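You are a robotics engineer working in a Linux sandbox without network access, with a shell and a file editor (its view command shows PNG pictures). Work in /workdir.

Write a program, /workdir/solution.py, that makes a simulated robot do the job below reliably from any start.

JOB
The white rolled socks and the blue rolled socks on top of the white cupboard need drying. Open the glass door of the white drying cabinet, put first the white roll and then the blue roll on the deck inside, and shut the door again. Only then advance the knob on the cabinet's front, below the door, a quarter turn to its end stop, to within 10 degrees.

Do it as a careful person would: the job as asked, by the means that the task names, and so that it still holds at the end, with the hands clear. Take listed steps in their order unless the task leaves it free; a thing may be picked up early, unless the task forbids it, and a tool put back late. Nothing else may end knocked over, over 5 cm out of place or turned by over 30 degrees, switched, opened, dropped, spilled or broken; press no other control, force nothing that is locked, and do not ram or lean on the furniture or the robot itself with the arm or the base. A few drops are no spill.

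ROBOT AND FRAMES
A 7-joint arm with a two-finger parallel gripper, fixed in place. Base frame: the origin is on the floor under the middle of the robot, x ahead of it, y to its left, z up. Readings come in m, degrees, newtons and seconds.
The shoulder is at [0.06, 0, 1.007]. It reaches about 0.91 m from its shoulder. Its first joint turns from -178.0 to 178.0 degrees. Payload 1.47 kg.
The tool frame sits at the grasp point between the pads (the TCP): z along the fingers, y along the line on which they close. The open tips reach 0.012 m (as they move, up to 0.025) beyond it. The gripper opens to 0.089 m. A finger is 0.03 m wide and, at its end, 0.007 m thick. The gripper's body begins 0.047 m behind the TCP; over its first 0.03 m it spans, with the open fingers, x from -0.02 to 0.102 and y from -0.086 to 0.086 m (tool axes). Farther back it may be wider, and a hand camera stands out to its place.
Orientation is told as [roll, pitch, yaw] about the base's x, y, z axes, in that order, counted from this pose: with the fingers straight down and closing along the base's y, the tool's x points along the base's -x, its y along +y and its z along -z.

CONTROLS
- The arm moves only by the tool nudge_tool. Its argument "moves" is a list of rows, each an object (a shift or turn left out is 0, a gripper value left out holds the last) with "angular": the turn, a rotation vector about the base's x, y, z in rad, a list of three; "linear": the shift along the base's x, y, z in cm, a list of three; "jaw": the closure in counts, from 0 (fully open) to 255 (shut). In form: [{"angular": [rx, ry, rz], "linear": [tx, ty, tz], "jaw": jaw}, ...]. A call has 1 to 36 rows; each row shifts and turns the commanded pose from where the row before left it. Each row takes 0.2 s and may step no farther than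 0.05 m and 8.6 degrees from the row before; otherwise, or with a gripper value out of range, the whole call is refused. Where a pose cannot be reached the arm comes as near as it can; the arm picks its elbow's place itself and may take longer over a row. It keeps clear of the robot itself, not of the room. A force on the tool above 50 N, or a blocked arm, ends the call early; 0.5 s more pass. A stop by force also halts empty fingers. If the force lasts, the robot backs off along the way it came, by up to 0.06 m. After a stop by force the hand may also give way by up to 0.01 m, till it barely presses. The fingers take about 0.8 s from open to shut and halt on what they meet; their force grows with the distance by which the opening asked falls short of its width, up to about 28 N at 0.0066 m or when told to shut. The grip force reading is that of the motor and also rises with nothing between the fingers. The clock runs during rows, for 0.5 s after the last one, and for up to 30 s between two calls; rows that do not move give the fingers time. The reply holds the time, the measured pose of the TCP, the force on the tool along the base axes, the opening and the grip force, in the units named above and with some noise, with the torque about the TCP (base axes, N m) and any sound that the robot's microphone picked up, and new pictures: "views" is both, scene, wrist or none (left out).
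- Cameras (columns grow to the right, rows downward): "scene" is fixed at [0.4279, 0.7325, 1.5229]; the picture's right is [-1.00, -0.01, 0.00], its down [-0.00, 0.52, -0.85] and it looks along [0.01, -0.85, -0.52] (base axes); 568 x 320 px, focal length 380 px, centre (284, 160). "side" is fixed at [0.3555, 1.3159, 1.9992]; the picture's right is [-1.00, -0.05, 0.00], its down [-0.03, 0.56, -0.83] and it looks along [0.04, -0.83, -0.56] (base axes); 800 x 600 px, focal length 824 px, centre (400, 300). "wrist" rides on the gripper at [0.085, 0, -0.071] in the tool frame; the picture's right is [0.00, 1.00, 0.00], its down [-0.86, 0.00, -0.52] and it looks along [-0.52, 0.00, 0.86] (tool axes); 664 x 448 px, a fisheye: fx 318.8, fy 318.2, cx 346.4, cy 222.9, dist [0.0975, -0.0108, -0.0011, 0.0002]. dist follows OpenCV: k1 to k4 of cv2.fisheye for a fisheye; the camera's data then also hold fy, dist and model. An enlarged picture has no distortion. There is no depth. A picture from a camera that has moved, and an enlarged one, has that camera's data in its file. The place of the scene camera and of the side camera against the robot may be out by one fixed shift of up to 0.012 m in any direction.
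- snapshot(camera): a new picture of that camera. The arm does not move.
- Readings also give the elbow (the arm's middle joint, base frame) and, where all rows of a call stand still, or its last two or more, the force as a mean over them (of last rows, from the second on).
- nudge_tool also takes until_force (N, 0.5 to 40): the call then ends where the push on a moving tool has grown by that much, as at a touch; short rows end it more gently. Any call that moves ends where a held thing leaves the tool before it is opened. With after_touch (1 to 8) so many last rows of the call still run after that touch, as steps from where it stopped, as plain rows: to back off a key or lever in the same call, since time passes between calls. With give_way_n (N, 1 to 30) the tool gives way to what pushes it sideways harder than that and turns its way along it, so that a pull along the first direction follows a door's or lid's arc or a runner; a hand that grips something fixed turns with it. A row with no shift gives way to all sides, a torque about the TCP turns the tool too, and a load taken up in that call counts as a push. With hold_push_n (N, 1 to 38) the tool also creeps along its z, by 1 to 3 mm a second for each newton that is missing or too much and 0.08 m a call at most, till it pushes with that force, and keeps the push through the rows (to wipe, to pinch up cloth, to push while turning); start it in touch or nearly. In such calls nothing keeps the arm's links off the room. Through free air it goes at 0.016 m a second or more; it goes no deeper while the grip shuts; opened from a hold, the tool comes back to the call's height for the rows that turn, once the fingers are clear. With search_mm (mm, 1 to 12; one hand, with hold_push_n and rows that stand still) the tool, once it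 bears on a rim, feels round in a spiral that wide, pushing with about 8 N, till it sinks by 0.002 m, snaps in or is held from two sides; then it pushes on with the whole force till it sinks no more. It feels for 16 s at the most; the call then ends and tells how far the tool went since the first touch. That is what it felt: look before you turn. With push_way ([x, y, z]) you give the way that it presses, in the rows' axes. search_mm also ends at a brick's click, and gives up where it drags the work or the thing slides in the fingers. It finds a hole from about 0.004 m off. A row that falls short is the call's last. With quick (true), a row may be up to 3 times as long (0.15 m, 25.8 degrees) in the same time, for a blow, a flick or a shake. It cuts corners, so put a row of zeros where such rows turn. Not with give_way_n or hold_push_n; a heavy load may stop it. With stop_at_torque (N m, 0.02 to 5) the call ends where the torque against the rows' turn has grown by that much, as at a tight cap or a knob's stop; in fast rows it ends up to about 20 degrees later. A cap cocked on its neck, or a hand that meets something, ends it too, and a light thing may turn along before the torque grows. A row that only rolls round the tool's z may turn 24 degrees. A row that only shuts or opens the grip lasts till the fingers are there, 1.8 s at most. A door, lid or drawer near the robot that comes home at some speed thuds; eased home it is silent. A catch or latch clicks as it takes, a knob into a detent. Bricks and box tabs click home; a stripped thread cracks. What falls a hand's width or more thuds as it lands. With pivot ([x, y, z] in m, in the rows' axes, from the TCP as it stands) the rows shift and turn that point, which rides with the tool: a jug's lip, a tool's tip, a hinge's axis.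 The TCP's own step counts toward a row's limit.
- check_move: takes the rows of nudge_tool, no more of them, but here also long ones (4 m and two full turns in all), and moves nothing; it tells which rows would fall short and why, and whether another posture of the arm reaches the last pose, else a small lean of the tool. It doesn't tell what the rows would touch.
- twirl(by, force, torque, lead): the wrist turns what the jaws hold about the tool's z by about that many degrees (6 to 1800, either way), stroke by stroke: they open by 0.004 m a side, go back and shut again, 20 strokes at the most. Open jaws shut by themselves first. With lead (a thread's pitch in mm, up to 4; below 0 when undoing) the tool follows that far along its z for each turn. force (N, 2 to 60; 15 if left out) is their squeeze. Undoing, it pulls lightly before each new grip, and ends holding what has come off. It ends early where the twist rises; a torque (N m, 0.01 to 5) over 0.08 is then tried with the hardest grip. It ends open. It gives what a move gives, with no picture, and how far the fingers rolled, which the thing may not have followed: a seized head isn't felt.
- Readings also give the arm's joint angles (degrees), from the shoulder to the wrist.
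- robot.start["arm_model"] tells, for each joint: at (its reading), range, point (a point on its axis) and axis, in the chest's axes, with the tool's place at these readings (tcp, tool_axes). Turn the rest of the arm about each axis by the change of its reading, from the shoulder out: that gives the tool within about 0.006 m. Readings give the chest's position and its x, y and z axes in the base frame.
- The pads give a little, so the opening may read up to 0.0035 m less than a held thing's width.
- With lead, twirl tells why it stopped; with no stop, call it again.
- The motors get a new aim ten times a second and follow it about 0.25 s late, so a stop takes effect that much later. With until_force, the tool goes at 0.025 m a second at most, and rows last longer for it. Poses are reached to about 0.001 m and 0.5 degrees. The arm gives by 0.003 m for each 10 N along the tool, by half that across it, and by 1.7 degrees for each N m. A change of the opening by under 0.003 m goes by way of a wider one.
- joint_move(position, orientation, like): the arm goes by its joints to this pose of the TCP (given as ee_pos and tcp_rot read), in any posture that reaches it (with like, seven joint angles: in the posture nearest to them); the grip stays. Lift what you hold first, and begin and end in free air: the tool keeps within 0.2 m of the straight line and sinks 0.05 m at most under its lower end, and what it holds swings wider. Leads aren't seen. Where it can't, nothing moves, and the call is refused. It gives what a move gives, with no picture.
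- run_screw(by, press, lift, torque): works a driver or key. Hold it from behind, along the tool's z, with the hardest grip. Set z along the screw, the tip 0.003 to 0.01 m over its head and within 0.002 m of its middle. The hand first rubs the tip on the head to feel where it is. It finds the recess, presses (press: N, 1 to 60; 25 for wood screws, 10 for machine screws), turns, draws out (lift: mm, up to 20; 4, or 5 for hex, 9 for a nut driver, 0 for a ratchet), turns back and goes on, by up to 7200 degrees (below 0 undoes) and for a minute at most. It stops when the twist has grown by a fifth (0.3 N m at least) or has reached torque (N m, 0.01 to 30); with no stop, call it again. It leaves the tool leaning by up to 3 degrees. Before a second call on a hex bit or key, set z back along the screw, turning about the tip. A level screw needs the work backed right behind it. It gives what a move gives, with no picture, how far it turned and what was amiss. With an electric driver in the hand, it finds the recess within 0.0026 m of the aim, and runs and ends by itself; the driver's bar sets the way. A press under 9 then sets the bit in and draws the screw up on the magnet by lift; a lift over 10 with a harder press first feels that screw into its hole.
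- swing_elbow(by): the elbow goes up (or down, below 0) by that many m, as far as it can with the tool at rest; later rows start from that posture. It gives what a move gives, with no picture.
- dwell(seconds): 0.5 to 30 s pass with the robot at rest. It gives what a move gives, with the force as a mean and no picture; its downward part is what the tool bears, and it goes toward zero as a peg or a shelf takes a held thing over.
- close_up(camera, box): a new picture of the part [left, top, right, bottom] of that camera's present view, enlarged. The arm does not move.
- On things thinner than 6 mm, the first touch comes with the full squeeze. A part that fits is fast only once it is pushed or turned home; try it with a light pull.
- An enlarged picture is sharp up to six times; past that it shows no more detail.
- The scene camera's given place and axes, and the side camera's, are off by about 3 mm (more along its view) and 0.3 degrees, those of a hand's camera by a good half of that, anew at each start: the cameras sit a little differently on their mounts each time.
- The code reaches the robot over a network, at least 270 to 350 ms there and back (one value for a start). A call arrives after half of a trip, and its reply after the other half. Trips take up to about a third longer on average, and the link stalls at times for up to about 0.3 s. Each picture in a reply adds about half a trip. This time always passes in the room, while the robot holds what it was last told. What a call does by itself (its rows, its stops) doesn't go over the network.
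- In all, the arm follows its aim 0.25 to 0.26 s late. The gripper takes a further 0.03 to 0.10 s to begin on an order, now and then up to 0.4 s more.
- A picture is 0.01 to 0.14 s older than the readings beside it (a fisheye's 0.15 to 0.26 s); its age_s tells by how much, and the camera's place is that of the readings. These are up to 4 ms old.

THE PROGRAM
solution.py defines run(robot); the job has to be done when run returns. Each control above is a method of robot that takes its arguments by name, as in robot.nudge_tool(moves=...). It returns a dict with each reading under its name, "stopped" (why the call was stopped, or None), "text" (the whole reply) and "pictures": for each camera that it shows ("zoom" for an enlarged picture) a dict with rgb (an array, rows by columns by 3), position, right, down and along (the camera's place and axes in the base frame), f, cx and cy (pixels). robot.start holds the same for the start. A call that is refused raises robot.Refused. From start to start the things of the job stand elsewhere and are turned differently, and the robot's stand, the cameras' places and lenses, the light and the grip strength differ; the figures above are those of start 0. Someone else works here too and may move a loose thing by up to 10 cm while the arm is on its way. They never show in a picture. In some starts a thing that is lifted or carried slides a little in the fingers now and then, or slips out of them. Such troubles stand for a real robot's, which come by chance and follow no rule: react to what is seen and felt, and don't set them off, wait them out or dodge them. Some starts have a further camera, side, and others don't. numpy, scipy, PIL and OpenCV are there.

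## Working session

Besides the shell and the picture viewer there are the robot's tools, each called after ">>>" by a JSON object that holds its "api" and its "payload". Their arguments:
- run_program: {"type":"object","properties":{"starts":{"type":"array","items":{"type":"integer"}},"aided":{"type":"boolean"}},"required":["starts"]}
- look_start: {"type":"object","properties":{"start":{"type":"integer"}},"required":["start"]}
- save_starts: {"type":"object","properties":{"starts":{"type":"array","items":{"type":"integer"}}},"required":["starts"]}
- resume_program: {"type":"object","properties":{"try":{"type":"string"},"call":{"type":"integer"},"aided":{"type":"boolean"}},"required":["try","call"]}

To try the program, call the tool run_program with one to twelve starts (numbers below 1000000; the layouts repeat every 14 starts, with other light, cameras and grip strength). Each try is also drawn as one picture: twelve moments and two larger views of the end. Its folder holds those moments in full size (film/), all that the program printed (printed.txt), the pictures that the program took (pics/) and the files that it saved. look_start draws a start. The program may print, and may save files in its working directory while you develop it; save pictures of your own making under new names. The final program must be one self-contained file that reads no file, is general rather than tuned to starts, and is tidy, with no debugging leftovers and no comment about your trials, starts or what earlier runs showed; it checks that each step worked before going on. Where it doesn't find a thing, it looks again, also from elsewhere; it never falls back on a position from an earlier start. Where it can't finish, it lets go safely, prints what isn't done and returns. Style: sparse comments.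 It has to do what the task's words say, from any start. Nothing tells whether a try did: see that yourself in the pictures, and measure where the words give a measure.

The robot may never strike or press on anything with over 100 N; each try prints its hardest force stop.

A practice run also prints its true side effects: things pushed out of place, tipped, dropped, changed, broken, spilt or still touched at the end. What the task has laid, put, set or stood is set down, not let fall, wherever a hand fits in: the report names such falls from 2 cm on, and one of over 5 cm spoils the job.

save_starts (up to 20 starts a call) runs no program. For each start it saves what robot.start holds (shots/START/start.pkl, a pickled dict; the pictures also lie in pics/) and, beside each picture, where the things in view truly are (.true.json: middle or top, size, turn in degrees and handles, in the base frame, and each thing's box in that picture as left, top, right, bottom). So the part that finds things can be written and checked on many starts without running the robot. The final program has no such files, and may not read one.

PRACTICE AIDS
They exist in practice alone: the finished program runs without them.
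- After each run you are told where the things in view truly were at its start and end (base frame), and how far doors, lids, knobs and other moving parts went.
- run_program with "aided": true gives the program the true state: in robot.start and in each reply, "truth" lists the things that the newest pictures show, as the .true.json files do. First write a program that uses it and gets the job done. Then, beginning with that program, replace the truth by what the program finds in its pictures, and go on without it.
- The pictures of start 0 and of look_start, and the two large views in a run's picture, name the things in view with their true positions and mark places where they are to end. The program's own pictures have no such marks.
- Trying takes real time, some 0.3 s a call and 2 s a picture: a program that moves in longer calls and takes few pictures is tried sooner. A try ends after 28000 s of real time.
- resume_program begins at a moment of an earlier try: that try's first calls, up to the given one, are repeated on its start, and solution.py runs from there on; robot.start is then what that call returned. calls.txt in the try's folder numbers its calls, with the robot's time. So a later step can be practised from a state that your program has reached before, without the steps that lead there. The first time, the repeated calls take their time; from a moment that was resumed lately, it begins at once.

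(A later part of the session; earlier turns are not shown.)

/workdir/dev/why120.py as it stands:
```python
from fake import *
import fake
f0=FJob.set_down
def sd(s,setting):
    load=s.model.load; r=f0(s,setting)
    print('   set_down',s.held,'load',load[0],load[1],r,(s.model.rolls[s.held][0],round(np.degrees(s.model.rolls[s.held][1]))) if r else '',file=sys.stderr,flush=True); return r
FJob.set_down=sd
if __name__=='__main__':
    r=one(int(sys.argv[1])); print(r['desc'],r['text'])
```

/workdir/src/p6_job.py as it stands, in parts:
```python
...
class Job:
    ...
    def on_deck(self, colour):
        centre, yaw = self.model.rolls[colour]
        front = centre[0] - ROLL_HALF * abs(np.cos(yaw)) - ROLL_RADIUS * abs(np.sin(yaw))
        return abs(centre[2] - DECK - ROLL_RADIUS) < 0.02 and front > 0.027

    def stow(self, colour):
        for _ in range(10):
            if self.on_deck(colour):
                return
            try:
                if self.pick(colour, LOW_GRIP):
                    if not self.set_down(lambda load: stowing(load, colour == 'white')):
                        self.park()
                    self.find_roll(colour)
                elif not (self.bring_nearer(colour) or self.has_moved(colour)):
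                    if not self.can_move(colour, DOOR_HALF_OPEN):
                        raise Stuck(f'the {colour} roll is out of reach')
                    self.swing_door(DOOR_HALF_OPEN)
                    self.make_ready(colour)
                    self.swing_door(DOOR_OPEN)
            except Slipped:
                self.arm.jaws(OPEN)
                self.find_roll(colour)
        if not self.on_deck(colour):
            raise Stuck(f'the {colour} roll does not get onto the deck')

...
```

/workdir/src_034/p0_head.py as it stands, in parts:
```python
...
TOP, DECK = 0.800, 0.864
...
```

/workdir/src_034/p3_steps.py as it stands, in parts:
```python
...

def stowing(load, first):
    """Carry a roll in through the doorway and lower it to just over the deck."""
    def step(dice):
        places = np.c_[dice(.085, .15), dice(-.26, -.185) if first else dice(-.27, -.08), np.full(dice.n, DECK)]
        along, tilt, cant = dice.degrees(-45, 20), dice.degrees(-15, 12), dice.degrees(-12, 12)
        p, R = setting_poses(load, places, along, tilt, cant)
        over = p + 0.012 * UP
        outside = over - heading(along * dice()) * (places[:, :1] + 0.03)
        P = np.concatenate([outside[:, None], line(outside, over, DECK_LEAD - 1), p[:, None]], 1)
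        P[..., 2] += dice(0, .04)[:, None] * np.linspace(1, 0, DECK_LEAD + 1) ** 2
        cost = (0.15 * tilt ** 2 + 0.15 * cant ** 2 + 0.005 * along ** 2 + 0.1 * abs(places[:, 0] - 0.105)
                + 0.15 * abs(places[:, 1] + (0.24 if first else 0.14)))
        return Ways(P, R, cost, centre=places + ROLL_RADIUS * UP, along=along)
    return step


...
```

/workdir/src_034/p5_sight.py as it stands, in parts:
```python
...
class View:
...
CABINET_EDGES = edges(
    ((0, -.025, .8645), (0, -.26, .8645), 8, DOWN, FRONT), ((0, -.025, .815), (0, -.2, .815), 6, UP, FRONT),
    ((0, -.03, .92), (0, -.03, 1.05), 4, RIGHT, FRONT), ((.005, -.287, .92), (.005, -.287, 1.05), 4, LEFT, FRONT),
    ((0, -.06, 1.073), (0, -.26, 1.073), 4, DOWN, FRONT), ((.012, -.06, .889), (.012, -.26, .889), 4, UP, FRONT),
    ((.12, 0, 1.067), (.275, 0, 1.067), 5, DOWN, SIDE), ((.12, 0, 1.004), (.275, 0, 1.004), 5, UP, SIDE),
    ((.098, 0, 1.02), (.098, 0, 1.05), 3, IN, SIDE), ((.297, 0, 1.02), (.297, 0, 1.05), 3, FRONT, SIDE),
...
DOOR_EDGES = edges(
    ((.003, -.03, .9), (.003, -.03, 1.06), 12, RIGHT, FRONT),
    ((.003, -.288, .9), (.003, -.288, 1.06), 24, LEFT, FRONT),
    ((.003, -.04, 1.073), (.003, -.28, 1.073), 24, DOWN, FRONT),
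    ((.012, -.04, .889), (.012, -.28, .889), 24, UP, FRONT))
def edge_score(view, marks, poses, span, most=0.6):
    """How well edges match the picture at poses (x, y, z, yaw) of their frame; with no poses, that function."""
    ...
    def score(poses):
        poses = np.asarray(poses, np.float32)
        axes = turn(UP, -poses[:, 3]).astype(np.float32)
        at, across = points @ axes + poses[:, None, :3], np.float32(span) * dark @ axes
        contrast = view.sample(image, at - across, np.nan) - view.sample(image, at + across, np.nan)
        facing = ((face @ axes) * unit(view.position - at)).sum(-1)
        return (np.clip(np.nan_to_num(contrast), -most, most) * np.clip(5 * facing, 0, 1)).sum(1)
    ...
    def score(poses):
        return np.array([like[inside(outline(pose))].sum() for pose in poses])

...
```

```bash
cd /workdir; cat dev/fake.py; cat src/p1_arm.py; cat /tmp/fake1.txt | grep -v " ok" | head -30
```

```text
from static1 import *
import sys,multiprocessing as mp,collections,io,contextlib,traceback
import lib; G=vars(lib)
class Fake:
    class Refused(Exception): pass
    def __init__(s,w,q,g):
        s.w,s.q,s.g=w,q,g; s.width=OPEN; s.grip=None; s.t=0; s.knob=0; s.least=9; s.carry=[]; s.cur=[]; s.rows=0; s.where=''
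        s.start=dict(s.reply(),**{'chest position':[0,0,1.007],'arm_model':{'point':[[.06,0,0]]}})
    def reply(s,stopped=None,heard=None):
        p,R=s.w.tool(s.q); Rb=s.w.axes@R*[-1,1,-1]
        return {'joint angles':np.degrees(s.q),'gripper_width':s.width,'ee_pos':s.w.to_base(p),'tcp_rot':Rotation.from_matrix(Rb).as_euler('xyz',degrees=True),'force':[0,0,0],'stopped':stopped,'heard':heard,'time':s.t}
    def dwell(s,seconds): return s.reply()
    def nudge_tool(s,moves,until_force=None,stop_at_torque=None,**kw):
        w=s.w; p,R=w.tool(s.q); s.t+=1
        if 'jaw' in moves[0]:
            want=np.interp(moves[0]['jaw'],[0,50,100,200,255],[OPEN,.072,.0539,.0189,0])
            if want>s.width:
                if s.grip in w.rolls or s.grip in('white','blue'):
                    c,a=s.held; c=p+R@c; a=R@a; c[2]=(DECK if c[1]<0 else TOP)+ROLL_RADIUS; w.rolls[s.grip]=c,np.arctan2(a[1],a[0]); s.carry.append(np.array(s.cur)); s.cur=[]
                s.grip=None; s.width=want
            else:
                s.width=want
                if want<.01:
                    if np.linalg.norm((apply(turn(UP,-w.door),HANDLE)-p)[:2])<.02: s.grip,s.width='door',.01
                    elif np.linalg.norm(KNOB-p)<.045: s.grip,s.width='knob',.029
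                    for k,(c,y) in list(w.rolls.items()):
                        if np.linalg.norm(c-p)<.06 and not s.grip and s.near==k: s.grip,s.width,s.held=k,.046,((c-p)@R,heading(y)@R); del w.rolls[k]
            w.width=s.width; return s.reply()
        for row in moves:
            s.t+=.2; s.rows+=1
            p=p+np.array(row['linear'])/100@w.axes; R=Rotation.from_rotvec(np.array(row['angular'])@w.axes).as_matrix()@R
            Q,miss=w.solve(s.q[None]+s.g.normal(0,rad(.25),7)*np.linalg.norm(row['linear'])/2,p[None],R[None],5); s.q=Q[0]
            if miss[0]>.01: return s.reply('short')
            if s.grip=='door':
                bar=p+.007*R[:,2]; a=wrap(np.arctan2(HANDLE[1],HANDLE[0])-np.arctan2(bar[1],bar[0])); w.door=max(a,0)
                if a<0: return s.reply('force','click')
            elif s.grip=='knob': s.knob=rad(90)
            elif s.grip:
                c=p+R@s.held[0]; s.cur.append(c)
                if until_force and row['linear'][2]<0 and c[2]<(DECK if c[1]<0 else TOP)+ROLL_RADIUS: return s.reply('force')
            elif until_force==2.5 and p[0]>-.03: return s.reply('force')
            if not until_force and s.grip not in('door','knob'):
                c=w.but(rolls={k:v for k,v in w.rolls.items() if np.linalg.norm(v[0]-p)>.13},knob_in_the_way=False,load=s.held if s.grip else None).clearance(s.q[None])[0]
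                if c<s.least and np.linalg.norm(KNOB-p)>.1: s.least=c; s.where=f'{p}'
        return s.reply()
class FJob(Job):
    def find_cabinet(s):
        s.model.place(s.robot.w.origin,s.robot.w.yaw)
        if not s.measure_cabinet(): raise Stuck('no look')
    def look(s): return None
    def see_roll(s,colour):
        s.robot.near=colour
        c,y=s.robot.w.rolls[colour]; p,R=s.arm.pose(); cam=p+R@[.085,0,-.071]; d=unit(c-cam)@R
        if d@[-.52,0,.86]<.68 or np.linalg.norm(c-cam)>.6 or gap_to(line(c[None],cam,40),CABINET).min()<=0: return False
        s.model.rolls[colour]=c+s.robot.g.normal(0,.001,3)*[1,1,0],wrap(y,np.pi); return True
    def see_door(s): s.model.door=s.robot.w.door; return True
    def see_knob(s): return s.robot.knob
    def between_fingers(s,c): return True
    def stroke(s,colour,kind):
        s.robot.near=None; f=s.arm.travel; got=[]
        s.arm.travel=lambda *a,**k:(got.append(f(*a,**k)),got[-1])[1]
        ok=Job.stroke(s,colour,kind); del s.arm.travel
        if not ok: return False
        d=(got[-1].P[0,-2]-got[-1].P[0,STROKE_LEAD])*[1,1,0]; L=np.linalg.norm(d)
        w=s.robot.w; c,y=w.rolls[colour]; w.rolls[colour]=c+unit(d)*(.04 if kind is raking else L-.025),y; return True
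G['cabinet_pose']=lambda v,g:(g,40)
N=collections.Counter()
def count(name,bad):
    f=G[name]
    def g(*a,**k):
        r=f(*a,**k); N[name]+=1; N[name+'!']+=bool(bad(r)); return r
    G[name]=g
count('plan',lambda r:r is None); count('search',lambda r:not len(r[0]))
def random_layout(seed):
    g=np.random.default_rng(seed)
    if seed<14 or seed>=1400:
        s,m,rolls=layout(seed%14); m.rolls=dict(zip(('white','blue'),rolls)); return m,rad(s['joint angles']),g
    while True:
        far=g.random()<.3
        base,yaw=((-.744,.25),45) if far else ((-.394-.05*g.integers(6),.2+.05*g.integers(5)),g.choice([0,0,0,45,45,90,90,-45,135]))
        if not far and base[0]>-.55 and base[1]<.33: continue
        m=Model([.06,0,1.007]); m.place(-turn(UP,rad(yaw))@[*base,0],rad(yaw)); m.rolls={}
        for k in 'white','blue':
            while True:
                c=np.array([g.uniform(0,.22 if far else .18),g.uniform(.055,.35),.8295]); y=g.uniform(-np.pi/2,np.pi/2)
                ends=c+np.outer([-.03,0,.03],heading(y))
                if gap_to(ends,CLUTTER[3:5]+CABINET).min()>.04 and np.hypot(*(ends[:,:2]-(.29,.385)).T).min()>.14 and all(np.linalg.norm(c-o)>.125 for o,_ in m.rolls.values()): break
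            m.rolls[k]=c,y
        to=m.to_base([-.15,-.02,0])-[.06,0,0]; q=rad([0,-8,0,97,0,91,0]); q[0]=np.arctan2(to[1],to[0]); q[6]=wrap(np.pi+q[0]); q[6]=np.clip(q[6],-2.8,2.8)
        if m.clearance(q[None])[0]>.03: return m,q,g
def one(seed):
    m,q,g=random_layout(seed); G['RNG']=np.random.default_rng(seed); N.clear(); t0=time.process_time()
    desc=f"{m.shoulder[:2]} {np.degrees(m.yaw):.0f} "+' '.join(f'{c[:2]} {np.degrees(wrap(y,np.pi)):.0f}' for c,y in m.rolls.values())
    r=Fake(m,q,g); G['Job_']=Job; buf=io.StringIO()
    with contextlib.redirect_stdout(buf):
        try: run_(r)
        except Exception: print(traceback.format_exc()[-600:])
    ok=buf.getvalue().startswith('Both') and len(buf.getvalue().splitlines())==1
    L=[np.linalg.norm(np.diff(c,axis=0),axis=1) for c in r.carry]; void=sum(l[(c[1:,0]<-.05)].sum() for l,c in zip(L,r.carry))
    return dict(seed=seed,ok=ok,desc=desc,text=buf.getvalue().strip(),t=r.t,cpu=time.process_time()-t0,least=r.least,where=r.where,n=len(L),len=sum(l.sum() for l in L),void=void,top=np.mean([c[:,2].max() for c in r.carry] or [0]),noroute=N['plan!'],noway=N['search!'],plans=N['plan'])
import inspect
src=''.join(open(f).read() for f in sorted(glob.glob('/workdir/src/p*.py')))
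exec(src[src.index('def run(robot)'):].replace('def run(','def run_(').replace('Job(robot)','FJob(robot)'))
if __name__=='__main__':
    seeds=eval(sys.argv[1]); R=[]
    with mp.Pool(2) as p:
        for r in p.imap_unordered(one,seeds):
            R.append(r)
            if not r['ok'] or r['least']<-.003 or r['noroute']>3 or len(sys.argv)>2: print(r['seed'],r['desc'],f"t {r['t']:.0f} cpu {r['cpu']:.0f} least {r['least']:.3f} {r['where']} n {r['n']} len {r['len']:.2f} noroute {r['noroute']} noway {r['noway']}",'' if r['ok'] else r["text"][-330:],flush=True)
    print('ok',sum(r['ok'] for r in R),'/',len(R),*[f"{k} {np.mean([r[k] for r in R if r['ok']]):.3f}" for k in 't cpu least n len void top noroute noway plans'.split()])


# ---------------------------------------------------------------- the arm and the room

JOINT_OFFSETS = np.array([[0, 0, 0], [0, 0, 0], [0, 0, .293], [.0525, 0, 0], [-.0775, 0, .3425],
                          [0, 0, 0], [-.076, 0, .097]])
FLANGE_TO_TCP = 0.150
Q_LOW = rad([-165, -105, -165, 27, -165, -88, -165])
Q_HIGH = rad([165, 108, 165, 163, 165, 145, 165])
LINK_BALLS = np.array([  # link, centre in its frame, radius
    (0, 0, 0, -.21, .055), (0, 0, 0, -.14, .052), (0, 0, 0, -.07, .052), (0, 0, 0, 0, .06),
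    (1, 0, .085, 0, .052), (1, 0, .085, .058, .052), (1, 0, .082, .113, .052),
    (1, 0, .035, .113, .05), (1, 0, 0, .118, .05), (1, 0, 0, .173, .047),
    (2, 0, 0, -.07, .046), (2, .012, .02, -.025, .048), (2, .052, .035, 0, .047),
    (2, .052, -.01, 0, .045),
    (3, 0, -.05, 0, .045), (3, 0, -.09, 0, .043), (3, -.038, -.092, .04, .044),
    (3, -.077, -.085, .085, .047), (3, -.077, -.04, .085, .047), (3, -.077, 0, .085, .048),
    (3, -.077, 0, .13, .046), (3, -.077, 0, .175, .046),
    (4, 0, -.025, -.138, .042), (4, 0, -.06, -.098, .04), (4, 0, -.068, -.048, .04),
    (4, 0, -.06, 0, .043),
    (5, 0, -.02, 0, .043), (5, 0, .018, 0, .044), (5, -.035, 0, .007, .05),
    (5, -.076, 0, -.005, .048), (5, -.076, 0, .037, .044), (5, -.076, 0, .077, .042)])
BALL_LINK = LINK_BALLS[:, 0].astype(int)


def finger_swing(width):
    return np.arcsin((0.0355 - (OPEN - width) / 2) / 0.055)


def tip_reach(width):
    """How far the finger tips stand beyond the TCP at an opening."""
    return 0.055 * np.cos(finger_swing(width)) - 0.030


def hand_balls(width):
    """Rows of centre (tool frame), radius and the gap that the ball has to keep."""
    tip, pad, knuckle = tip_reach(width), width / 2, finger_swing(width) + rad(24)
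    balls = [(.092, 0, -.082, .022, .008), (.062, 0, -.108, .012, .008),
             (0, -.042, -.162, .014, .006)]
    for s in (-1, 1):
        balls += [(0, s * .018, -.13, .036, .006), (0, s * .018, -.105, .036, .006),
                  (0, s * .022, -.076, .03, .005), (-.041, s * .008, -.078, .016, .004),
                  (-.041, s * .008, -.112, .016, .004),
                  (0, s * (pad + .018), tip - .058, .011, .003),
                  (0, s * (.035 + .048 * np.sin(knuckle)), .048 * np.cos(knuckle) - .091, .009, .003)]
        for t in (-1, 1):
            balls += [(t * .0115, s * (pad + .0035), tip - .0035, .004, .002),
                      (t * .009, s * (pad + .006), tip - .022, .007, .002),
                      (t * .008, s * (pad + .007), tip - .04, .008, .002),
                      (t * .011, s * .034, -.058, .012, .004)]
    return np.array(balls)


def block(x, y, z):
    """An obstacle: centre, half sizes, turn and rounding."""
    spans = np.array([x, y, z], float)
    return [*spans.mean(1), *(np.ptp(spans, axis=1) / 2), 0.0, 0.0]


def post(x, y, radius, z):
    return [x, y, np.mean(z), 0, 0, np.ptp(z) / 2, 0.0, radius]


BOWL = [post(.283, .4, radius, z) for radius, z in ((.075, (TOP, .83)), (.093, (.83, .86)), (.11, (.86, .912)))]
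CLUTTER = [*BOWL, block((-.02, .065), (.43, .7), (TOP, .83)), block((.092, .178), (.463, .71), (TOP, .842)),
           block((.22, .42), (.51, .73), (TOP, .97))]
CABINET = [block((0, .376), (-.34, 0), (TOP, DECK)), block((.018, .376), (-.34, 0), (1.08, 1.103)),
           block((.018, .376), (-.021, 0), (TOP, 1.1)), block((.018, .376), (-.34, -.319), (TOP, 1.1)),
           block((.34, .376), (-.34, 0), (TOP, 1.1))]
CUPBOARD = block((-.046, .42), (-.372, .732), (0, TOP))
BELOW_THE_ARM = block((-2, 2), (-2, 2), (0, .735))
WALLS = [block((-2, 2), (-1, -.396), (0, 3)), block((.425, 1), (-2, 2), (0, 3))]
FURNITURE = [*CLUTTER, *CABINET, CUPBOARD, BELOW_THE_ARM, *WALLS]
KNOB_BLOCK = block((-KNOB_DEPTH, 0), (-.258, -.228), (.814, .844))
DOOR_BLOCKS = np.array([
    block((0, .02), (-.338, 0), (.865, 1.105)), block((-.041, -.031), (-.32, -.31), (.92, 1.05)),
    block((-.041, 0), (-.32, -.31), (.92, .93)), block((-.041, 0), (-.32, -.31), (1.04, 1.05))],
    np.float32)


def roll_block(centre, yaw):
    return [*centre, ROLL_HALF, .032, ROLL_RADIUS, yaw, 0.0]


def gap_to(points, blocks):
    """Distance from each point to the nearest of the blocks."""
    x, y, z = np.ascontiguousarray(np.moveaxis(points, -1, 0))
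    nearest = np.full(x.shape, 9, np.float32)
    for cx, cy, cz, hx, hy, hz, yaw, rounding in np.asarray(blocks, np.float32):
        dx, dy = x - cx, y - cy
        if yaw:
            dx, dy = np.cos(yaw) * dx + np.sin(yaw) * dy, np.cos(yaw) * dy - np.sin(yaw) * dx
        flat = np.maximum(abs(dx) - hx, 0) ** 2 + np.maximum(abs(dy) - hy, 0) ** 2
        if rounding:
            flat = np.maximum(np.sqrt(flat) - rounding, 0) ** 2
        np.minimum(nearest, flat + np.maximum(abs(z - cz) - hz, 0) ** 2, out=nearest)
    return np.sqrt(nearest)


class Model:
    """The arm in the room. Its methods take whole batches of postures."""

    def __init__(self, shoulder_in_base):
        self.shoulder_in_base = np.asarray(shoulder_in_base, float)
        self.door = 0.0
        self.width = OPEN
        self.rolls = {}
        self.load = None
        self.knob_in_the_way = True
        self.place(np.zeros(3), 0.0)

    def but(self, **changes):
        other = copy.copy(self)
        vars(other).update(changes)
        return other

    def without(self, name):
        return self.but(rolls={k: v for k, v in self.rolls.items() if k != name})

    def place(self, origin, yaw):
        """Set where the cabinet's frame lies in the base frame."""
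        self.origin, self.yaw, self.axes = np.array(origin, float), float(yaw), turn(UP, yaw)
        self.shoulder = self.from_base(self.shoulder_in_base)
        mast, head = self.from_base([[-.105, .165, 0], [-.055, .15, 0]])
        self.mast = [post(*mast[:2], .035, (0, 1.6)), post(*head[:2], .08, (1.43, 1.63))]

    def from_base(self, p):
        return (np.asarray(p, float) - self.origin) @ self.axes

    def to_base(self, p):
        return np.asarray(p, float) @ self.axes.T + self.origin

    def links(self, Q):
        """Axes and origins of the seven links."""
        n = len(Q)
        cos, sin = np.cos(Q)[..., None], np.sin(Q)[..., None]
        R, P = np.empty((n, 7, 3, 3)), np.empty((n, 7, 3))
        x, y, z = (np.broadcast_to(a, (n, 3)) for a in self.axes)
        p = self.shoulder
        for j, (ox, _, oz) in enumerate(JOINT_OFFSETS):
            p = p + ox * x + oz * z
            c, s = cos[:, j], sin[:, j]
            if j % 2:
                x, z = c * x - s * z, s * x + c * z
            else:
                x, y = c * x + s * y, c * y - s * x
            R[:, j, :, 0], R[:, j, :, 1], R[:, j, :, 2], P[:, j] = x, y, z, p
        return R, P

    @staticmethod
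    def tool_of(R, P):
        return P[:, 6] + FLANGE_TO_TCP * R[:, 6, :, 2], R[:, 6] * [-1, -1, 1]

    def tool(self, Q):
        Q = np.asarray(Q, float)
        p, R = self.tool_of(*self.links(Q.reshape(-1, 7)))
        return p.reshape(Q.shape[:-1] + (3,)), R.reshape(Q.shape[:-1] + (3, 3))

    def solve(self, Q, p, R, rounds):
        """Least joint motion to the poses, as the arm itself makes it; also what is left over."""
        for k in range(rounds + 1):
            axes, origins = self.links(Q)
            now_p, now_R = self.tool_of(axes, origins)
            error = np.concatenate([p - now_p, 0.15 * np.cross(now_R, R, axis=-2).sum(-1)], -1)
            if k == rounds:
                flipped = (now_R * R).sum((-1, -2)) < 1
                return Q, np.linalg.norm(error, axis=-1) + flipped
            spin = axes[:, range(7), :, [2, 1, 2, 1, 2, 1, 2]].swapaxes(0, 1)
            J = np.concatenate([np.cross(spin, now_p[:, None] - origins), 0.3 * spin], -1)
            JJ = J.swapaxes(1, 2) @ J + 5e-5 * np.eye(6)
            step = apply(J, np.linalg.solve(JJ, error[..., None])[..., 0])
            step *= np.minimum(1, 0.3 / (abs(step).max(-1, keepdims=True) + 1e-9))
            Q = np.clip(Q + step, Q_LOW, Q_HIGH)

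    def track(self, Q, P, R):
        """Postures along paths of poses, and by how much each path is not followed smoothly."""
        out, fault = [], np.zeros(len(Q))
        for t in range(P.shape[1]):
            before = Q
            Q, miss = self.solve(Q, P[:, t], R[:, t], 3)
            fault = np.maximum.reduce([fault, miss - 0.001, 0.05 * (abs(Q - before).max(-1) - rad(20))])
            out.append(Q)
        out = np.stack(out, 1)
        return out, fault + 0.002 * ((out <= Q_LOW) | (out >= Q_HIGH)).any(2).sum(1)

    def clearance(self, Q, door=None):
        """The least room to spare of each posture, below zero where something is too near."""
        return self.gaps(Q, door).min(-1)

    def gaps(self, Q, door=None):
        """The room to spare of each ball of the arm and the hand, in each posture."""
        shape = Q.shape[:-1]
        Q = Q.reshape(-1, 7)
        door = np.broadcast_to(self.door if door is None else door, shape).reshape(-1)
        gaps = np.concatenate([self._gaps(Q[i:i + 400], door[i:i + 400]) for i in range(0, len(Q) or 1, 400)])
        return gaps.reshape(shape + gaps.shape[1:])

    def _gaps(self, Q, door):
        hand = hand_balls(self.width)
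        if self.load is not None:
            centre, axis = self.load
            hand = np.r_[hand, [(*(centre + s * axis), ROLL_RADIUS, .002)
                                for s in (-.027, -.009, .009, .027)]]
        R, P = self.links(Q)
        tcp, tool = self.tool_of(R, P)
        arm = P[:, BALL_LINK] + np.einsum('nbij,bj->nbi', R[:, BALL_LINK], LINK_BALLS[:, 1:4])
        balls = np.concatenate([arm, tcp[:, None] + hand[:, :3] @ tool.swapaxes(1, 2)], 1)
        balls = balls.astype(np.float32)
        radius = np.r_[LINK_BALLS[:, 4] + 0.012, hand[:, 3] + hand[:, 4]]
        link = np.r_[BALL_LINK, np.full(len(hand), 6)]

        blocks = FURNITURE + self.mast + [roll_block(*r) for r in self.rolls.values()]
        blocks += [KNOB_BLOCK] * self.knob_in_the_way
        on_door = balls @ turn(UP, -door).astype(np.float32)
        gaps = np.minimum(gap_to(balls, blocks), gap_to(on_door, DOOR_BLOCKS)) - radius
        for far, near in ((link == 6, link <= 3), ((link == 4) | (link == 5), link <= 1)):
            a, b = balls[:, far], balls[:, near]
            squared = (a * a).sum(-1)[..., None] + (b * b).sum(-1)[:, None] - 2 * a @ b.swapaxes(1, 2)
            apart = (np.sqrt(np.maximum(squared, 0)) - radius[near]).min(2) - radius[far] - 0.005
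            gaps[:, far] = np.minimum(gaps[:, far], apart)
        return gaps[:, link > 0]
26 [-0.352  0.392] -45 [0.099 0.242] -60 [0.1   0.107] 1 t 366 cpu 44 least 0.001 [ 0.093 -0.133  0.91 ] n 2 len 4.00 noroute 4 noway 0 
28 [-0.402  0.442] -45 [0.006 0.07 ] -31 [0.141 0.152] 57 t 379 cpu 44 least 0.002 [ 0.071 -0.088  0.925] n 3 len 4.09 noroute 4 noway 7 
35 [-0.602  0.392] -45 [0.029 0.344] -26 [0.105 0.225] -72 t 271 cpu 26 least 0.001 [ 0.064 -0.188  0.91 ] n 2 len 3.33 noroute 0 noway 6 Stopped: there is no free way to the knob. Not done: turn the knob.
40 [-0.352  0.308] 45 [0.011 0.259] 76 [0.086 0.155] 18 t 346 cpu 39 least 0.003 [ 0.023 -0.112  0.926] n 2 len 3.11 noroute 4 noway 0 
50 [-0.552  0.442] -45 [0.175 0.125] 26 [0.012 0.219] -18 t 39 cpu 8 least 0.059 [-0.079  0.24   1.114] n 0 len 0.00 noroute 0 noway 6 Stopped: there is no free way to the handle. Not done: open the door; put the white roll on the deck; put the blue roll on the deck; shut the door; turn the knob.
55 [-0.534  0.4  ] 0 [0.041 0.2  ] 46 [0.127 0.334] -78 t 394 cpu 52 least 0.005 [ 0.037 -0.099  0.924] n 3 len 3.89 noroute 7 noway 2 
60 [-0.352  0.442] -45 [0.099 0.341] 88 [0.071 0.149] 32 t 613 cpu 64 least 0.003 [ 0.064 -0.185  0.909] n 16 len 5.08 noroute 0 noway 45 Stopped: the blue roll does not get onto the deck. Not done: put the blue roll on the deck; shut the door; turn the knob.
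62 [-0.502  0.392] -45 [0.052 0.26 ] 77 [0.079 0.111] 38 t 392 cpu 41 least 0.006 [ 0.063 -0.113  0.907] n 3 len 4.66 noroute 4 noway 2 
81 [-0.602  0.158] 45 [0.091 0.192] -72 [0.059 0.34 ] -60 t 357 cpu 40 least 0.004 [ 0.073 -0.242  0.91 ] n 3 len 2.92 noroute 4 noway 2 
98 [-0.552  0.358] 45 [0.052 0.081] -27 [0.168 0.252] 12 t 351 cpu 49 least 0.009 [0.059 0.08  1.128] n 2 len 3.14 noroute 6 noway 0 
105 [-0.644  0.34 ] 90 [0.091 0.172] -53 [0.107 0.309] 64 t 483 cpu 54 least 0.005 [ 0.055 -0.181  0.927] n 11 len 3.92 noroute 0 noway 30 Stopped: the blue roll does not get onto the deck. Not done: put the blue roll on the deck; shut the door; turn the knob.
120 [-0.702  0.208] 45 [0.104 0.157] -55 [0.048 0.319] 19 t 466 cpu 51 least 0.004 [ 0.026 -0.187  0.924] n 11 len 4.04 noroute 0 noway 30 Stopped: the blue roll does not get onto the deck. Not done: put the blue roll on the deck; shut the door; turn the knob.
126 [-0.702  0.208] 45 [0.207 0.075] 86 [0.027 0.085] 57 t 162 cpu 13 least 0.013 [-0.297 -0.109  1.   ] n 1 len 0.39 noroute 0 noway 39 Stopped: the white roll is out of reach. Not done: put the white roll on the deck; put the blue roll on the deck; shut the door; turn the knob.
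ok 114 / 120 t 340.207 cpu 27.969 least 0.004 n 2.447 len 3.326 void 1.036 top 1.275 noroute 0.781 noway 1.500 plans 13.982
```

```bash
cd /workdir; cp -r src src_039; sed -i 's/dice(-.26, -.185) if first/dice(-.26, -.208) if first/' src/p3_steps.py; cd dev; cat lib.py | head -20; export OMP_NUM_THREADS=1 OPENBLAS_NUM_THREADS=1; (timeout 280 python why120.py 60 > /tmp/w60.txt 2>&1; timeout 200 python why120.py 105 > /tmp/w105.txt 2>&1) & timeout 400 python why120.py 120 > /tmp/w120.txt 2>&1; wait; tail -n 20 /tmp/w60.txt /tmp/w105.txt /tmp/w120.txt
```

```text
import sys,glob
sys.path.insert(0,'/workdir')
exec(''.join(open(f).read() for f in sorted(glob.glob('/workdir/src/p*.py'))))
==> /tmp/w60.txt <==
   set_down white load [ 0.001 -0.     0.012] [ 0.642 -0.05   0.765] True (array([0.06, 0.28, 0.83]), 6)
   set_down white load [0.002 0.002 0.017] [0.471 0.129 0.873] False 
   set_down white load [0.002 0.002 0.017] [0.471 0.129 0.873] True (array([0.071, 0.281, 0.83 ]), 5)
   set_down white load [-0.     0.001  0.016] [0.424 0.095 0.901] False 
   set_down white load [-0.     0.001  0.016] [0.424 0.095 0.901] True (array([0.072, 0.28 , 0.83 ]), 9)
   set_down white load [0.002 0.002 0.017] [0.435 0.107 0.894] False 
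   set_down white load [0.002 0.002 0.017] [0.435 0.107 0.894] True (array([0.086, 0.293, 0.83 ]), 5)
   set_down white load [0.003 0.001 0.017] [0.516 0.051 0.855] False 
   set_down white load [0.003 0.001 0.017] [0.516 0.051 0.855] True (array([0.075, 0.291, 0.83 ]), 7)
   set_down white load [0.01  0.001 0.022] [0.615 0.064 0.786] False 
   set_down white load [0.01  0.001 0.022] [0.615 0.064 0.786] True (array([0.063, 0.282, 0.83 ]), 2)
   set_down white load [0.005 0.002 0.017] [0.614 0.115 0.781] False 
   set_down white load [0.005 0.002 0.017] [0.614 0.115 0.781] True (array([0.079, 0.294, 0.83 ]), 10)
   set_down white load [ 0.002 -0.     0.015] [ 0.504 -0.003  0.864] False 
   set_down white load [ 0.002 -0.     0.015] [ 0.504 -0.003  0.864] True (array([0.09 , 0.281, 0.83 ]), 4)
   set_down white load [0.005 0.    0.017] [0.566 0.026 0.824] False 
   set_down white load [0.005 0.    0.017] [0.566 0.026 0.824] True (array([0.053, 0.277, 0.83 ]), 6)
   set_down white load [0.004 0.001 0.016] [0.553 0.054 0.831] False 
   set_down white load [0.004 0.001 0.016] [0.553 0.054 0.831] True (array([0.045, 0.271, 0.83 ]), 2)
[-0.352  0.442] -45 [0.099 0.341] 88 [0.071 0.149] 32 Stopped: the white roll does not get onto the deck. Not done: put the white roll on the deck; put the blue roll on the deck; shut the door; turn the knob.

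==> /tmp/w105.txt <==
   set_down white load [ 0.005 -0.     0.015] [ 0.643 -0.024  0.766] False 
   set_down white load [ 0.005 -0.     0.015] [ 0.643 -0.024  0.766] True (array([0.066, 0.179, 0.83 ]), -14)
   set_down white load [ 0.003 -0.001  0.016] [ 0.491 -0.043  0.87 ] True (array([ 0.085, -0.208,  0.893]), -17)
   set_down blue load [ 0.003 -0.001  0.017] [ 0.567 -0.106  0.817] True (array([ 0.09 , -0.099,  0.893]), 20)
[-0.644  0.34 ] 90 [0.091 0.172] -53 [0.107 0.309] 64 Both rolls are on the deck, the door is shut and the knob is at its end stop.

==> /tmp/w120.txt <==
   set_down white load [0.002 0.001 0.014] [0.638 0.125 0.76 ] True (array([ 0.085, -0.225,  0.893]), -36)
   set_down blue load [ 0.008 -0.006  0.033] [ 0.404 -0.193  0.894] True (array([ 0.085, -0.131,  0.893]), -5)
[-0.702  0.208] 45 [0.104 0.157] -55 [0.048 0.319] 19 Both rolls are on the deck, the door is shut and the knob is at its end stop.
```

```bash
cd /workdir; python - <<'E'
p='src/p3_steps.py'; s=open(p).read()
s=s.replace('''def stowing(load, first):
    """Carry a roll in through the doorway and lower it to just over the deck."""
    def step(dice):
        places = np.c_[dice(.085, .15), dice(-.26, -.208) if first else dice(-.27, -.08), np.full(dice.n, DECK)]
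''','''def stowing(load, first, attempt):
    """Carry a roll in through the doorway and lower it to just over the deck.

    The first one keeps to the right, less strictly with each attempt, to leave room for the second.
    """
    span, liked = ((-.26, min(-.208 + .006 * attempt, -.185)), -.24) if first else ((-.27, -.08), -.14)

    def step(dice):
        places = np.c_[dice(.085, .15), dice(*span), np.full(dice.n, DECK)]
''')
s=s.replace("+ 0.15 * abs(places[:, 1] + (0.24 if first else 0.14)))","+ 0.15 * abs(places[:, 1] - liked))")
open(p,'w').write(s)
p='src/p6_job.py'; s=open(p).read()
s=s.replace('''        for _ in range(10):
            if self.on_deck(colour):''','''        for attempt in range(10):
            if self.on_deck(colour):''')
s=s.replace("stowing(load, colour == 'white')","stowing(load, colour == 'white', attempt)")
open(p,'w').write(s)
E
diff -r src src_039; cd dev; export OMP_NUM_THREADS=1 OPENBLAS_NUM_THREADS=1; timeout 575 python fake.py "range(1400,1428)"
```

```text
diff -r src/p3_steps.py src_039/p3_steps.py
171,177c171,172
< def stowing(load, first, attempt):
<     """Carry a roll in through the doorway and lower it to just over the deck.
< 
<     The first one keeps to the right, less strictly with each attempt, to leave room for the second.
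<     """
<     span, liked = ((-.26, min(-.208 + .006 * attempt, -.185)), -.24) if first else ((-.27, -.08), -.14)
< 
---
> def stowing(load, first):
>     """Carry a roll in through the doorway and lower it to just over the deck."""
179c174
<         places = np.c_[dice(.085, .15), dice(*span), np.full(dice.n, DECK)]
---
>         places = np.c_[dice(.085, .15), dice(-.26, -.185) if first else dice(-.27, -.08), np.full(dice.n, DECK)]
187c182
<                 + 0.15 * abs(places[:, 1] - liked))
---
>                 + 0.15 * abs(places[:, 1] + (0.24 if first else 0.14)))
diff -r src/p6_job.py src_039/p6_job.py
272c272
<         for attempt in range(10):
---
>         for _ in range(10):
277c277
<                     if not self.set_down(lambda load: stowing(load, colour == 'white', attempt)):
---
>                     if not self.set_down(lambda load: stowing(load, colour == 'white')):
1401 [-0.752  0.158] 45 [0.063 0.243] 45 [0.262 0.234] -5 t 172 cpu 21 least 0.006 [0.009 0.204 0.972] n 1 len 1.86 noroute 2 noway 37 Stopped: the blue roll is out of reach. Not done: put the blue roll on the deck; shut the door; turn the knob.
1413 [-0.701  0.208] 45 [0.106 0.301] 77 [0.217 0.155] 15 t 369 cpu 61 least 0.006 [-0.37   0.244  1.189] n 2 len 4.53 noroute 10 noway 2 
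1415 [-0.752  0.158] 45 [0.063 0.243] 45 [0.262 0.234] -5 t 183 cpu 15 least 0.005 [-0.36   0.14   1.108] n 1 len 1.20 noroute 0 noway 37 Stopped: the blue roll is out of reach. Not done: put the blue roll on the deck; shut the door; turn the knob.
ok 26 / 28 t 337.792 cpu 28.981 least 0.005 n 2.231 len 3.253 void 0.970 top 1.277 noroute 0.923 noway 1.269 plans 13.808
```

```bash
cd /workdir/dev; export OMP_NUM_THREADS=1 OPENBLAS_NUM_THREADS=1; nohup timeout 2400 python fake.py "range(14,134)" > /tmp/fake2.txt 2>&1 &
cd /workdir; ./build.sh; wc -l solution.py; cat src/p5_sight.py
```

```text
1395 solution.py


# ---------------------------------------------------------------- pictures

def blur(image, sigma):
    return cv2.GaussianBlur(image, (0, 0), sigma)


class View:
    """A picture and its camera, in the base frame."""

    def __init__(self, picture, hand=None):
        self.rgb = np.asarray(picture['rgb'], np.float32)
        self.light = np.log(self.rgb.mean(2) + 12)
        self.position = np.asarray(picture['position'], np.float32)
        self.axes = np.array([picture['right'], picture['down'], picture['along']], np.float32)
        self.centre = np.array([picture['cx'], picture['cy']], np.float32) - 0.5
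        self.focus = np.array([picture['f'], picture.get('fy', picture['f'])], np.float32)
        self.fisheye = np.float32([*picture['dist'][::-1], 1]) if picture.get('model') == 'fisheye' else None
        clear = np.ones(self.light.shape, np.uint8)
        if self.fisheye is not None:
            rows, columns = np.indices(clear.shape)
            clear[np.hypot(columns - self.centre[0], rows - self.centre[1]) > 1.13 * self.focus[0]] = 0
        for part in hand if hand is not None else ():
            cv2.fillConvexPoly(clear, self.outline(part).round().astype(np.int32), 0)
        self.clear = clear > 0

    def project(self, points):
        d = (np.asarray(points, np.float32) - self.position) @ self.axes.T
        if self.fisheye is None:
            scale = 1 / np.maximum(d[..., 2], 0.005)
        else:
            off = np.hypot(d[..., 0], d[..., 1]) + 1e-9
            angle = np.minimum(np.arctan2(off, d[..., 2]), 1.6)
            scale = angle * np.polyval(self.fisheye, angle * angle) / off
        return self.centre + self.focus * d[..., :2] * scale[..., None]

    def outline(self, points):
        return cv2.convexHull(self.project(points))[:, 0]

    def sample(self, image, points, outside=0.0):
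        """Values of an image at a two-dimensional array of points."""
        return cv2.remap(image, self.project(points), None, cv2.INTER_LINEAR, borderValue=outside)

    def pixels_per_m(self, point):
        return self.focus[0] / np.linalg.norm(point - self.position)


def hand_parts(p, R, width):
    """Convex pieces that cover what the hand camera sees of the hand."""
    pad, tip = width / 2, tip_reach(width)
    parts = [list(itertools.product((-.02, .022), (-.06, .06), (-.056, -.08)))]
    for s in (-1, 1):
        finger = list(itertools.product((-.018, .018), (s * (pad - .003), s * (pad + .012)), (tip + .003, tip - .05)))
        knuckle = list(itertools.product((-.02, .02), (s * pad, s * (pad + .024)), (tip - .038, tip - .07)))
        root = list(itertools.product((-.02, .02), (s * .015, s * .075), (-.05, -.08)))
        parts += [finger, knuckle + root]
    return [p + np.array(part) @ R.T for part in parts]


def edges(*rows):
    """Points on edges, the way to their dark side and the way that their face looks."""
    marks = [(p, dark, face) for a, b, n, dark, face in rows for p in np.linspace(a, b, n)]
    return np.array(marks, np.float32).swapaxes(0, 1)


FRONT, SIDE, DOWN, LEFT, RIGHT, IN = (-1, 0, 0), (0, 1, 0), (0, 0, -1), (0, 1, 0), (0, -1, 0), (1, 0, 0)
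CABINET_EDGES = edges(
    ((0, -.025, .8645), (0, -.26, .8645), 8, DOWN, FRONT), ((0, -.025, .815), (0, -.2, .815), 6, UP, FRONT),
    ((0, -.03, .92), (0, -.03, 1.05), 4, RIGHT, FRONT), ((.005, -.287, .92), (.005, -.287, 1.05), 4, LEFT, FRONT),
    ((0, -.06, 1.073), (0, -.26, 1.073), 4, DOWN, FRONT), ((.012, -.06, .889), (.012, -.26, .889), 4, UP, FRONT),
    ((.12, 0, 1.067), (.275, 0, 1.067), 5, DOWN, SIDE), ((.12, 0, 1.004), (.275, 0, 1.004), 5, UP, SIDE),
    ((.098, 0, 1.02), (.098, 0, 1.05), 3, IN, SIDE), ((.297, 0, 1.02), (.297, 0, 1.05), 3, FRONT, SIDE),
    ((-.044, .05, TOP), (-.044, .6, TOP), 7, FRONT, UP), ((.416, .05, TOP), (.416, .25, TOP), 3, IN, UP),
    ((.376, 0, .9), (.376, 0, 1.08), 3, IN, SIDE), ((.376, -.03, 1.102), (.376, -.31, 1.102), 3, IN, UP),
    ((.04, -.34, 1.102), (.34, -.34, 1.102), 3, RIGHT, UP))
PANEL_EDGES = edges(
    ((0, -.012, .8645), (0, -.33, .8645), 40, DOWN, FRONT), ((0, -.012, .815), (0, -.2, .815), 20, UP, FRONT),
    ((0, -.2835, .82), (0, -.2835, .854), 14, LEFT, FRONT), ((0, -.3275, .82), (0, -.3275, .854), 14, RIGHT, FRONT),
    ((0, -.288, .859), (0, -.323, .859), 8, UP, FRONT), ((0, -.03, .91), (0, -.03, 1.06), 24, RIGHT, FRONT))
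DOOR_EDGES = edges(
    ((.003, -.03, .9), (.003, -.03, 1.06), 12, RIGHT, FRONT),
    ((.003, -.288, .9), (.003, -.288, 1.06), 24, LEFT, FRONT),
    ((.003, -.04, 1.073), (.003, -.28, 1.073), 24, DOWN, FRONT),
    ((.012, -.04, .889), (.012, -.28, .889), 24, UP, FRONT))


def edge_score(view, marks, poses, span, most=0.6):
    """How well edges match the picture at poses (x, y, z, yaw) of their frame; with no poses, that function."""
    image = np.where(view.clear, blur(view.light, 0.7), np.float32(np.nan))
    points, dark, face = marks

    def score(poses):
        poses = np.asarray(poses, np.float32)
        axes = turn(UP, -poses[:, 3]).astype(np.float32)
        at, across = points @ axes + poses[:, None, :3], np.float32(span) * dark @ axes
        contrast = view.sample(image, at - across, np.nan) - view.sample(image, at + across, np.nan)
        facing = ((face @ axes) * unit(view.position - at)).sum(-1)
        return (np.clip(np.nan_to_num(contrast), -most, most) * np.clip(5 * facing, 0, 1)).sum(1)
    if poses is None:
        return score
    return np.concatenate([score(poses[i:i + 8000]) for i in range(0, len(poses), 8000)])


def climb(score, start, steps, rounds=12):
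    """Improve a guess by trying all steps round it, with smaller ones where none helps."""
    moves = np.array(list(itertools.product(*[(0, -s, s) if s else (0,) for s in steps])))
    best = np.array(start, float)
    for _ in range(rounds):
        values = score(best + moves)
        best = best + moves[values.argmax()]
        if not values.argmax():
            moves = moves / 2
    return best, values.max()


def cabinet_guesses(views, shoulder):
    """Poses of the cabinet's frame that fit the pictures, the best first, with their scores."""
    ahead, left, yaw = np.mgrid[.24:.96:.02, -.7:.3:.02, -np.pi:np.pi:rad(5)].reshape(3, -1)
    poses = np.c_[shoulder[:2] + ahead[:, None] * heading(yaw)[:, :2] + left[:, None] * heading(yaw + np.pi / 2)[:, :2],
                  np.zeros(len(yaw)), yaw]
    scores = sum(edge_score(v, CABINET_EDGES, poses, 0.02) for v in views)
    guesses = []
    for _ in range(12):
        pose = poses[scores.argmax()]
        scores[(np.linalg.norm(poses - pose, axis=1) < 0.1)] = -99
        for span in (0.016, 0.009):
            fits = [edge_score(v, CABINET_EDGES, None, span) for v in views]
            pose, value = climb(lambda p: sum(f(p) for f in fits), pose, (span / 2, span / 2, 0, 2 * span))
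        guesses.append((value, pose))
    return sorted(guesses, key=lambda g: -g[0])


def cabinet_pose(view, guess):
    """The pose of the cabinet's frame from a near view of its front, and how well it fits."""
    for marks, spans, most in (CABINET_EDGES, (.02, .01), 0.6), (PANEL_EDGES, (.005, .0025, .0012), 1.0):
        for span in spans:
            guess, fit = climb(edge_score(view, marks, None, span, most), guess, (span / 2, span / 2, 0, 2 * span), 20)
    return guess, fit


def likeness(view, colour, place):
    """For each pixel, from -1 to 1, how much it looks like the roll; 0 where nothing is seen."""
    mm = view.pixels_per_m(place) / 1000
    smooth = blur(view.rgb, max(0.4 * mm, 0.6)) + 10
    tint = smooth / smooth.mean(2, keepdims=True)
    blueness = (tint[..., 2] - tint[..., 0]) / (tint[..., 2] + tint[..., 0])
    if colour == 'blue':
        neutral = np.clip(np.percentile(blueness[view.clear], 30), -0.15, 0.08)
        return np.clip((blueness - neutral - 0.2) / 0.1, -1, 1) * view.clear

    # White knit differs from white paint by its fine pattern, which runs two ways at once.
    fine = max(0.45 * mm, 0.6)
    detail = blur(view.light, fine) - blur(view.light, 2.2 * fine)
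    gx, gy = (cv2.Sobel(detail, -1, *way) * fine / 8 for way in ((1, 0), (0, 1)))
    xx, xy, yy = (blur(product, max(1.2 * mm, 1.5)) for product in (gx * gx, gx * gy, gy * gy))
    knit = np.sqrt(np.maximum((xx + yy) / 2 - np.hypot((xx - yy) / 2, xy), 1e-10))
    level = max(2.6 * np.percentile(knit[view.clear], 30), min(0.0013 * mm, 0.004))
    plain = np.linalg.norm(tint - np.median(tint[view.clear], 0), axis=2) < 0.2
    bright = view.light > np.median(view.light[view.clear]) - 1.3
    like = np.where(plain & bright, np.clip(2 * np.log(knit / level), -1, 1), -1)
    return like.astype(np.float32) * view.clear


def roll_places(view, model, colour, surface):
    """Places on a surface where something like the roll shows, the likeliest first."""
    z, (x0, x1), (y0, y1) = surface
    grid = np.mgrid[x0 - .06:x1 + .06:.004, y0 - .06:y1 + .06:.004]
    grid = np.dstack([*grid, np.full(grid[0].shape, z + ROLL_RADIUS)])
    ahead = view.position + 0.35 * view.axes[2]
    flat = np.maximum(view.sample(likeness(view, colour, ahead), model.to_base(grid)), 0)
    score = blur(flat, 4) - blur(flat, 12)
    peaks = (score == ndimage.maximum_filter(score, 17)) & (score > 0.08)
    peaks &= ((grid[..., :2] > (x0, y0)) & (grid[..., :2] < (x1, y1))).all(-1)
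    places = grid[peaks][np.argsort(-score[peaks])]
    sight_lines = line(places, model.from_base(view.position), 40)
    return places[(gap_to(places, CLUTTER) > 0.01) & (gap_to(sight_lines, CABINET) > 0).all(1)]


ROLL_SHAPE = np.array([(x * ROLL_HALF, k * .028 * np.cos(a), k * .028 * np.sin(a) - .0015)
                       for x, k in ((-1, .85), (-.9, 1), (.9, 1), (1, .85))
                       for a in np.arange(16) * np.pi / 8])


def fit_roll(view, model, colour, near):
    """The lying roll whose outline fits best: centre, yaw, how well it fits and how much of it shows."""
    shrink = 3
    like, clear = (cv2.resize(np.float32(image), None, None, 1 / shrink, 1 / shrink, cv2.INTER_AREA)
                   for image in (likeness(view, colour, model.to_base(near)), view.clear))

    def outline(pose, size=1.0):
        points = size * ROLL_SHAPE @ turn(UP, pose[2]).T + (*pose[:2], near[2])
        return (view.outline(model.to_base(points)) + 0.5) / shrink - 0.5

    def inside(polygon):
        mask = np.zeros(like.shape, np.uint8)
        return cv2.fillConvexPoly(mask, np.int32(16 * polygon), 1, shift=4) > 0

    def score(poses):
        return np.array([like[inside(outline(pose))].sum() for pose in poses])

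    starts = [climb(score, (*near[:2], yaw), (.012, .012, .3), 5) for yaw in np.arange(4) * np.pi / 4]
    pose, _ = climb(score, max(starts, key=lambda s: s[1])[0], (.004, .004, .12))
    body = inside(outline(pose))
    ring = inside(outline(pose, 1.5)) & ~inside(outline(pose, 1.15))
    share = [(like[part] > 0).sum() / (clear[part].sum() + 1) for part in (body, ring)]
    shown = clear[body].sum() / (cv2.contourArea(outline(pose)) + 1)
    return np.r_[pose[:2], near[2]], wrap(pose[2], np.pi), share[0] - share[1], shown


def door_angle(view, model):
    """The door's angle at which its window's edges fit best, and how well."""
    angles = rad(np.arange(-3, 113, 0.25))
    poses = np.c_[np.tile(model.origin, (len(angles), 1)), model.yaw - angles]
    scores = sum(edge_score(view, DOOR_EDGES, poses, span, 0.3) for span in (0.003, 0.006))
    return angles[scores.argmax()], scores.max()


def knob_angle(view, model):
    """How far the red mark on the knob's face has turned from OFF; None if it doesn't show."""
    left, up = np.mgrid[-.018:.018:.0003, -.018:.018:.0003]
    face = KNOB + np.dstack([np.full(left.shape, -KNOB_DEPTH), left, up])
    colour = blur(view.sample(view.rgb, model.to_base(face)), 1) + 8
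    redness = np.log(colour[..., 0] / colour[..., 1:].mean(2))
    redness = (redness - np.median(redness[np.hypot(left, up) < .011])) * (np.hypot(left, up) < .017)
    if redness.max() < 0.25:
        return None
    parts, _ = ndimage.label(redness > 0.5 * redness.max())
    mark = parts == parts.flat[redness.argmax()]
    spread, ways = np.linalg.eigh(np.cov(left[mark], up[mark]))
    if not spread[1] > max(4 * spread[0], 0.0012 ** 2):
        return None
    return wrap(np.arctan2(ways[1, 1], ways[0, 1]) - np.pi / 4, np.pi) + np.pi / 4
```

```bash
cd /workdir; python - <<'E'
p='src/p5_sight.py'; s=open(p).read()
s=s.replace('''def edge_score(view, marks, poses, span, most=0.6):
    """How well edges match the picture at poses (x, y, z, yaw) of their frame; with no poses, that function."""''','''def edge_score(view, marks, span, most=0.6):
    """A function that tells how well edges match the picture at poses (x, y, z, yaw) of their frame."""''')
s=s.replace('''    if poses is None:
        return score
    return np.concatenate([score(poses[i:i + 8000]) for i in range(0, len(poses), 8000)])
''','''    return lambda poses: np.concatenate([score(poses[i:i + 8000]) for i in range(0, len(poses), 8000)])
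''')
s=s.replace("sum(edge_score(v, CABINET_EDGES, poses, 0.02) for v in views)","sum(edge_score(v, CABINET_EDGES, 0.02)(poses) for v in views)")
s=s.replace("edge_score(v, CABINET_EDGES, None, span)","edge_score(v, CABINET_EDGES, span)")
s=s.replace("edge_score(view, marks, None, span, most)","edge_score(view, marks, span, most)")
s=s.replace("edge_score(view, DOOR_EDGES, poses, span, 0.3)","edge_score(view, DOOR_EDGES, span, 0.3)(poses)")
open(p,'w').write(s)
E
grep -n "edge_score" src/*.py dev/log.py; ./build.sh; python -m pyflakes solution.py 2>&1 | head; python -c "import solution"; awk 'length>120' solution.py; grep -n "truth\|open(\|pickle" solution.py
```

```text
src/p5_sight.py:88:def edge_score(view, marks, span, most=0.6):
src/p5_sight.py:120:    scores = sum(edge_score(v, CABINET_EDGES, 0.02)(poses) for v in views)
src/p5_sight.py:126:            fits = [edge_score(v, CABINET_EDGES, span) for v in views]
src/p5_sight.py:136:            guess, fit = climb(edge_score(view, marks, span, most), guess, (span / 2, span / 2, 0, 2 * span), 20)
src/p5_sight.py:213:    scores = sum(edge_score(view, DOOR_EDGES, span, 0.3)(poses) for span in (0.003, 0.006))
python3.13: No module named pyflakes
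```

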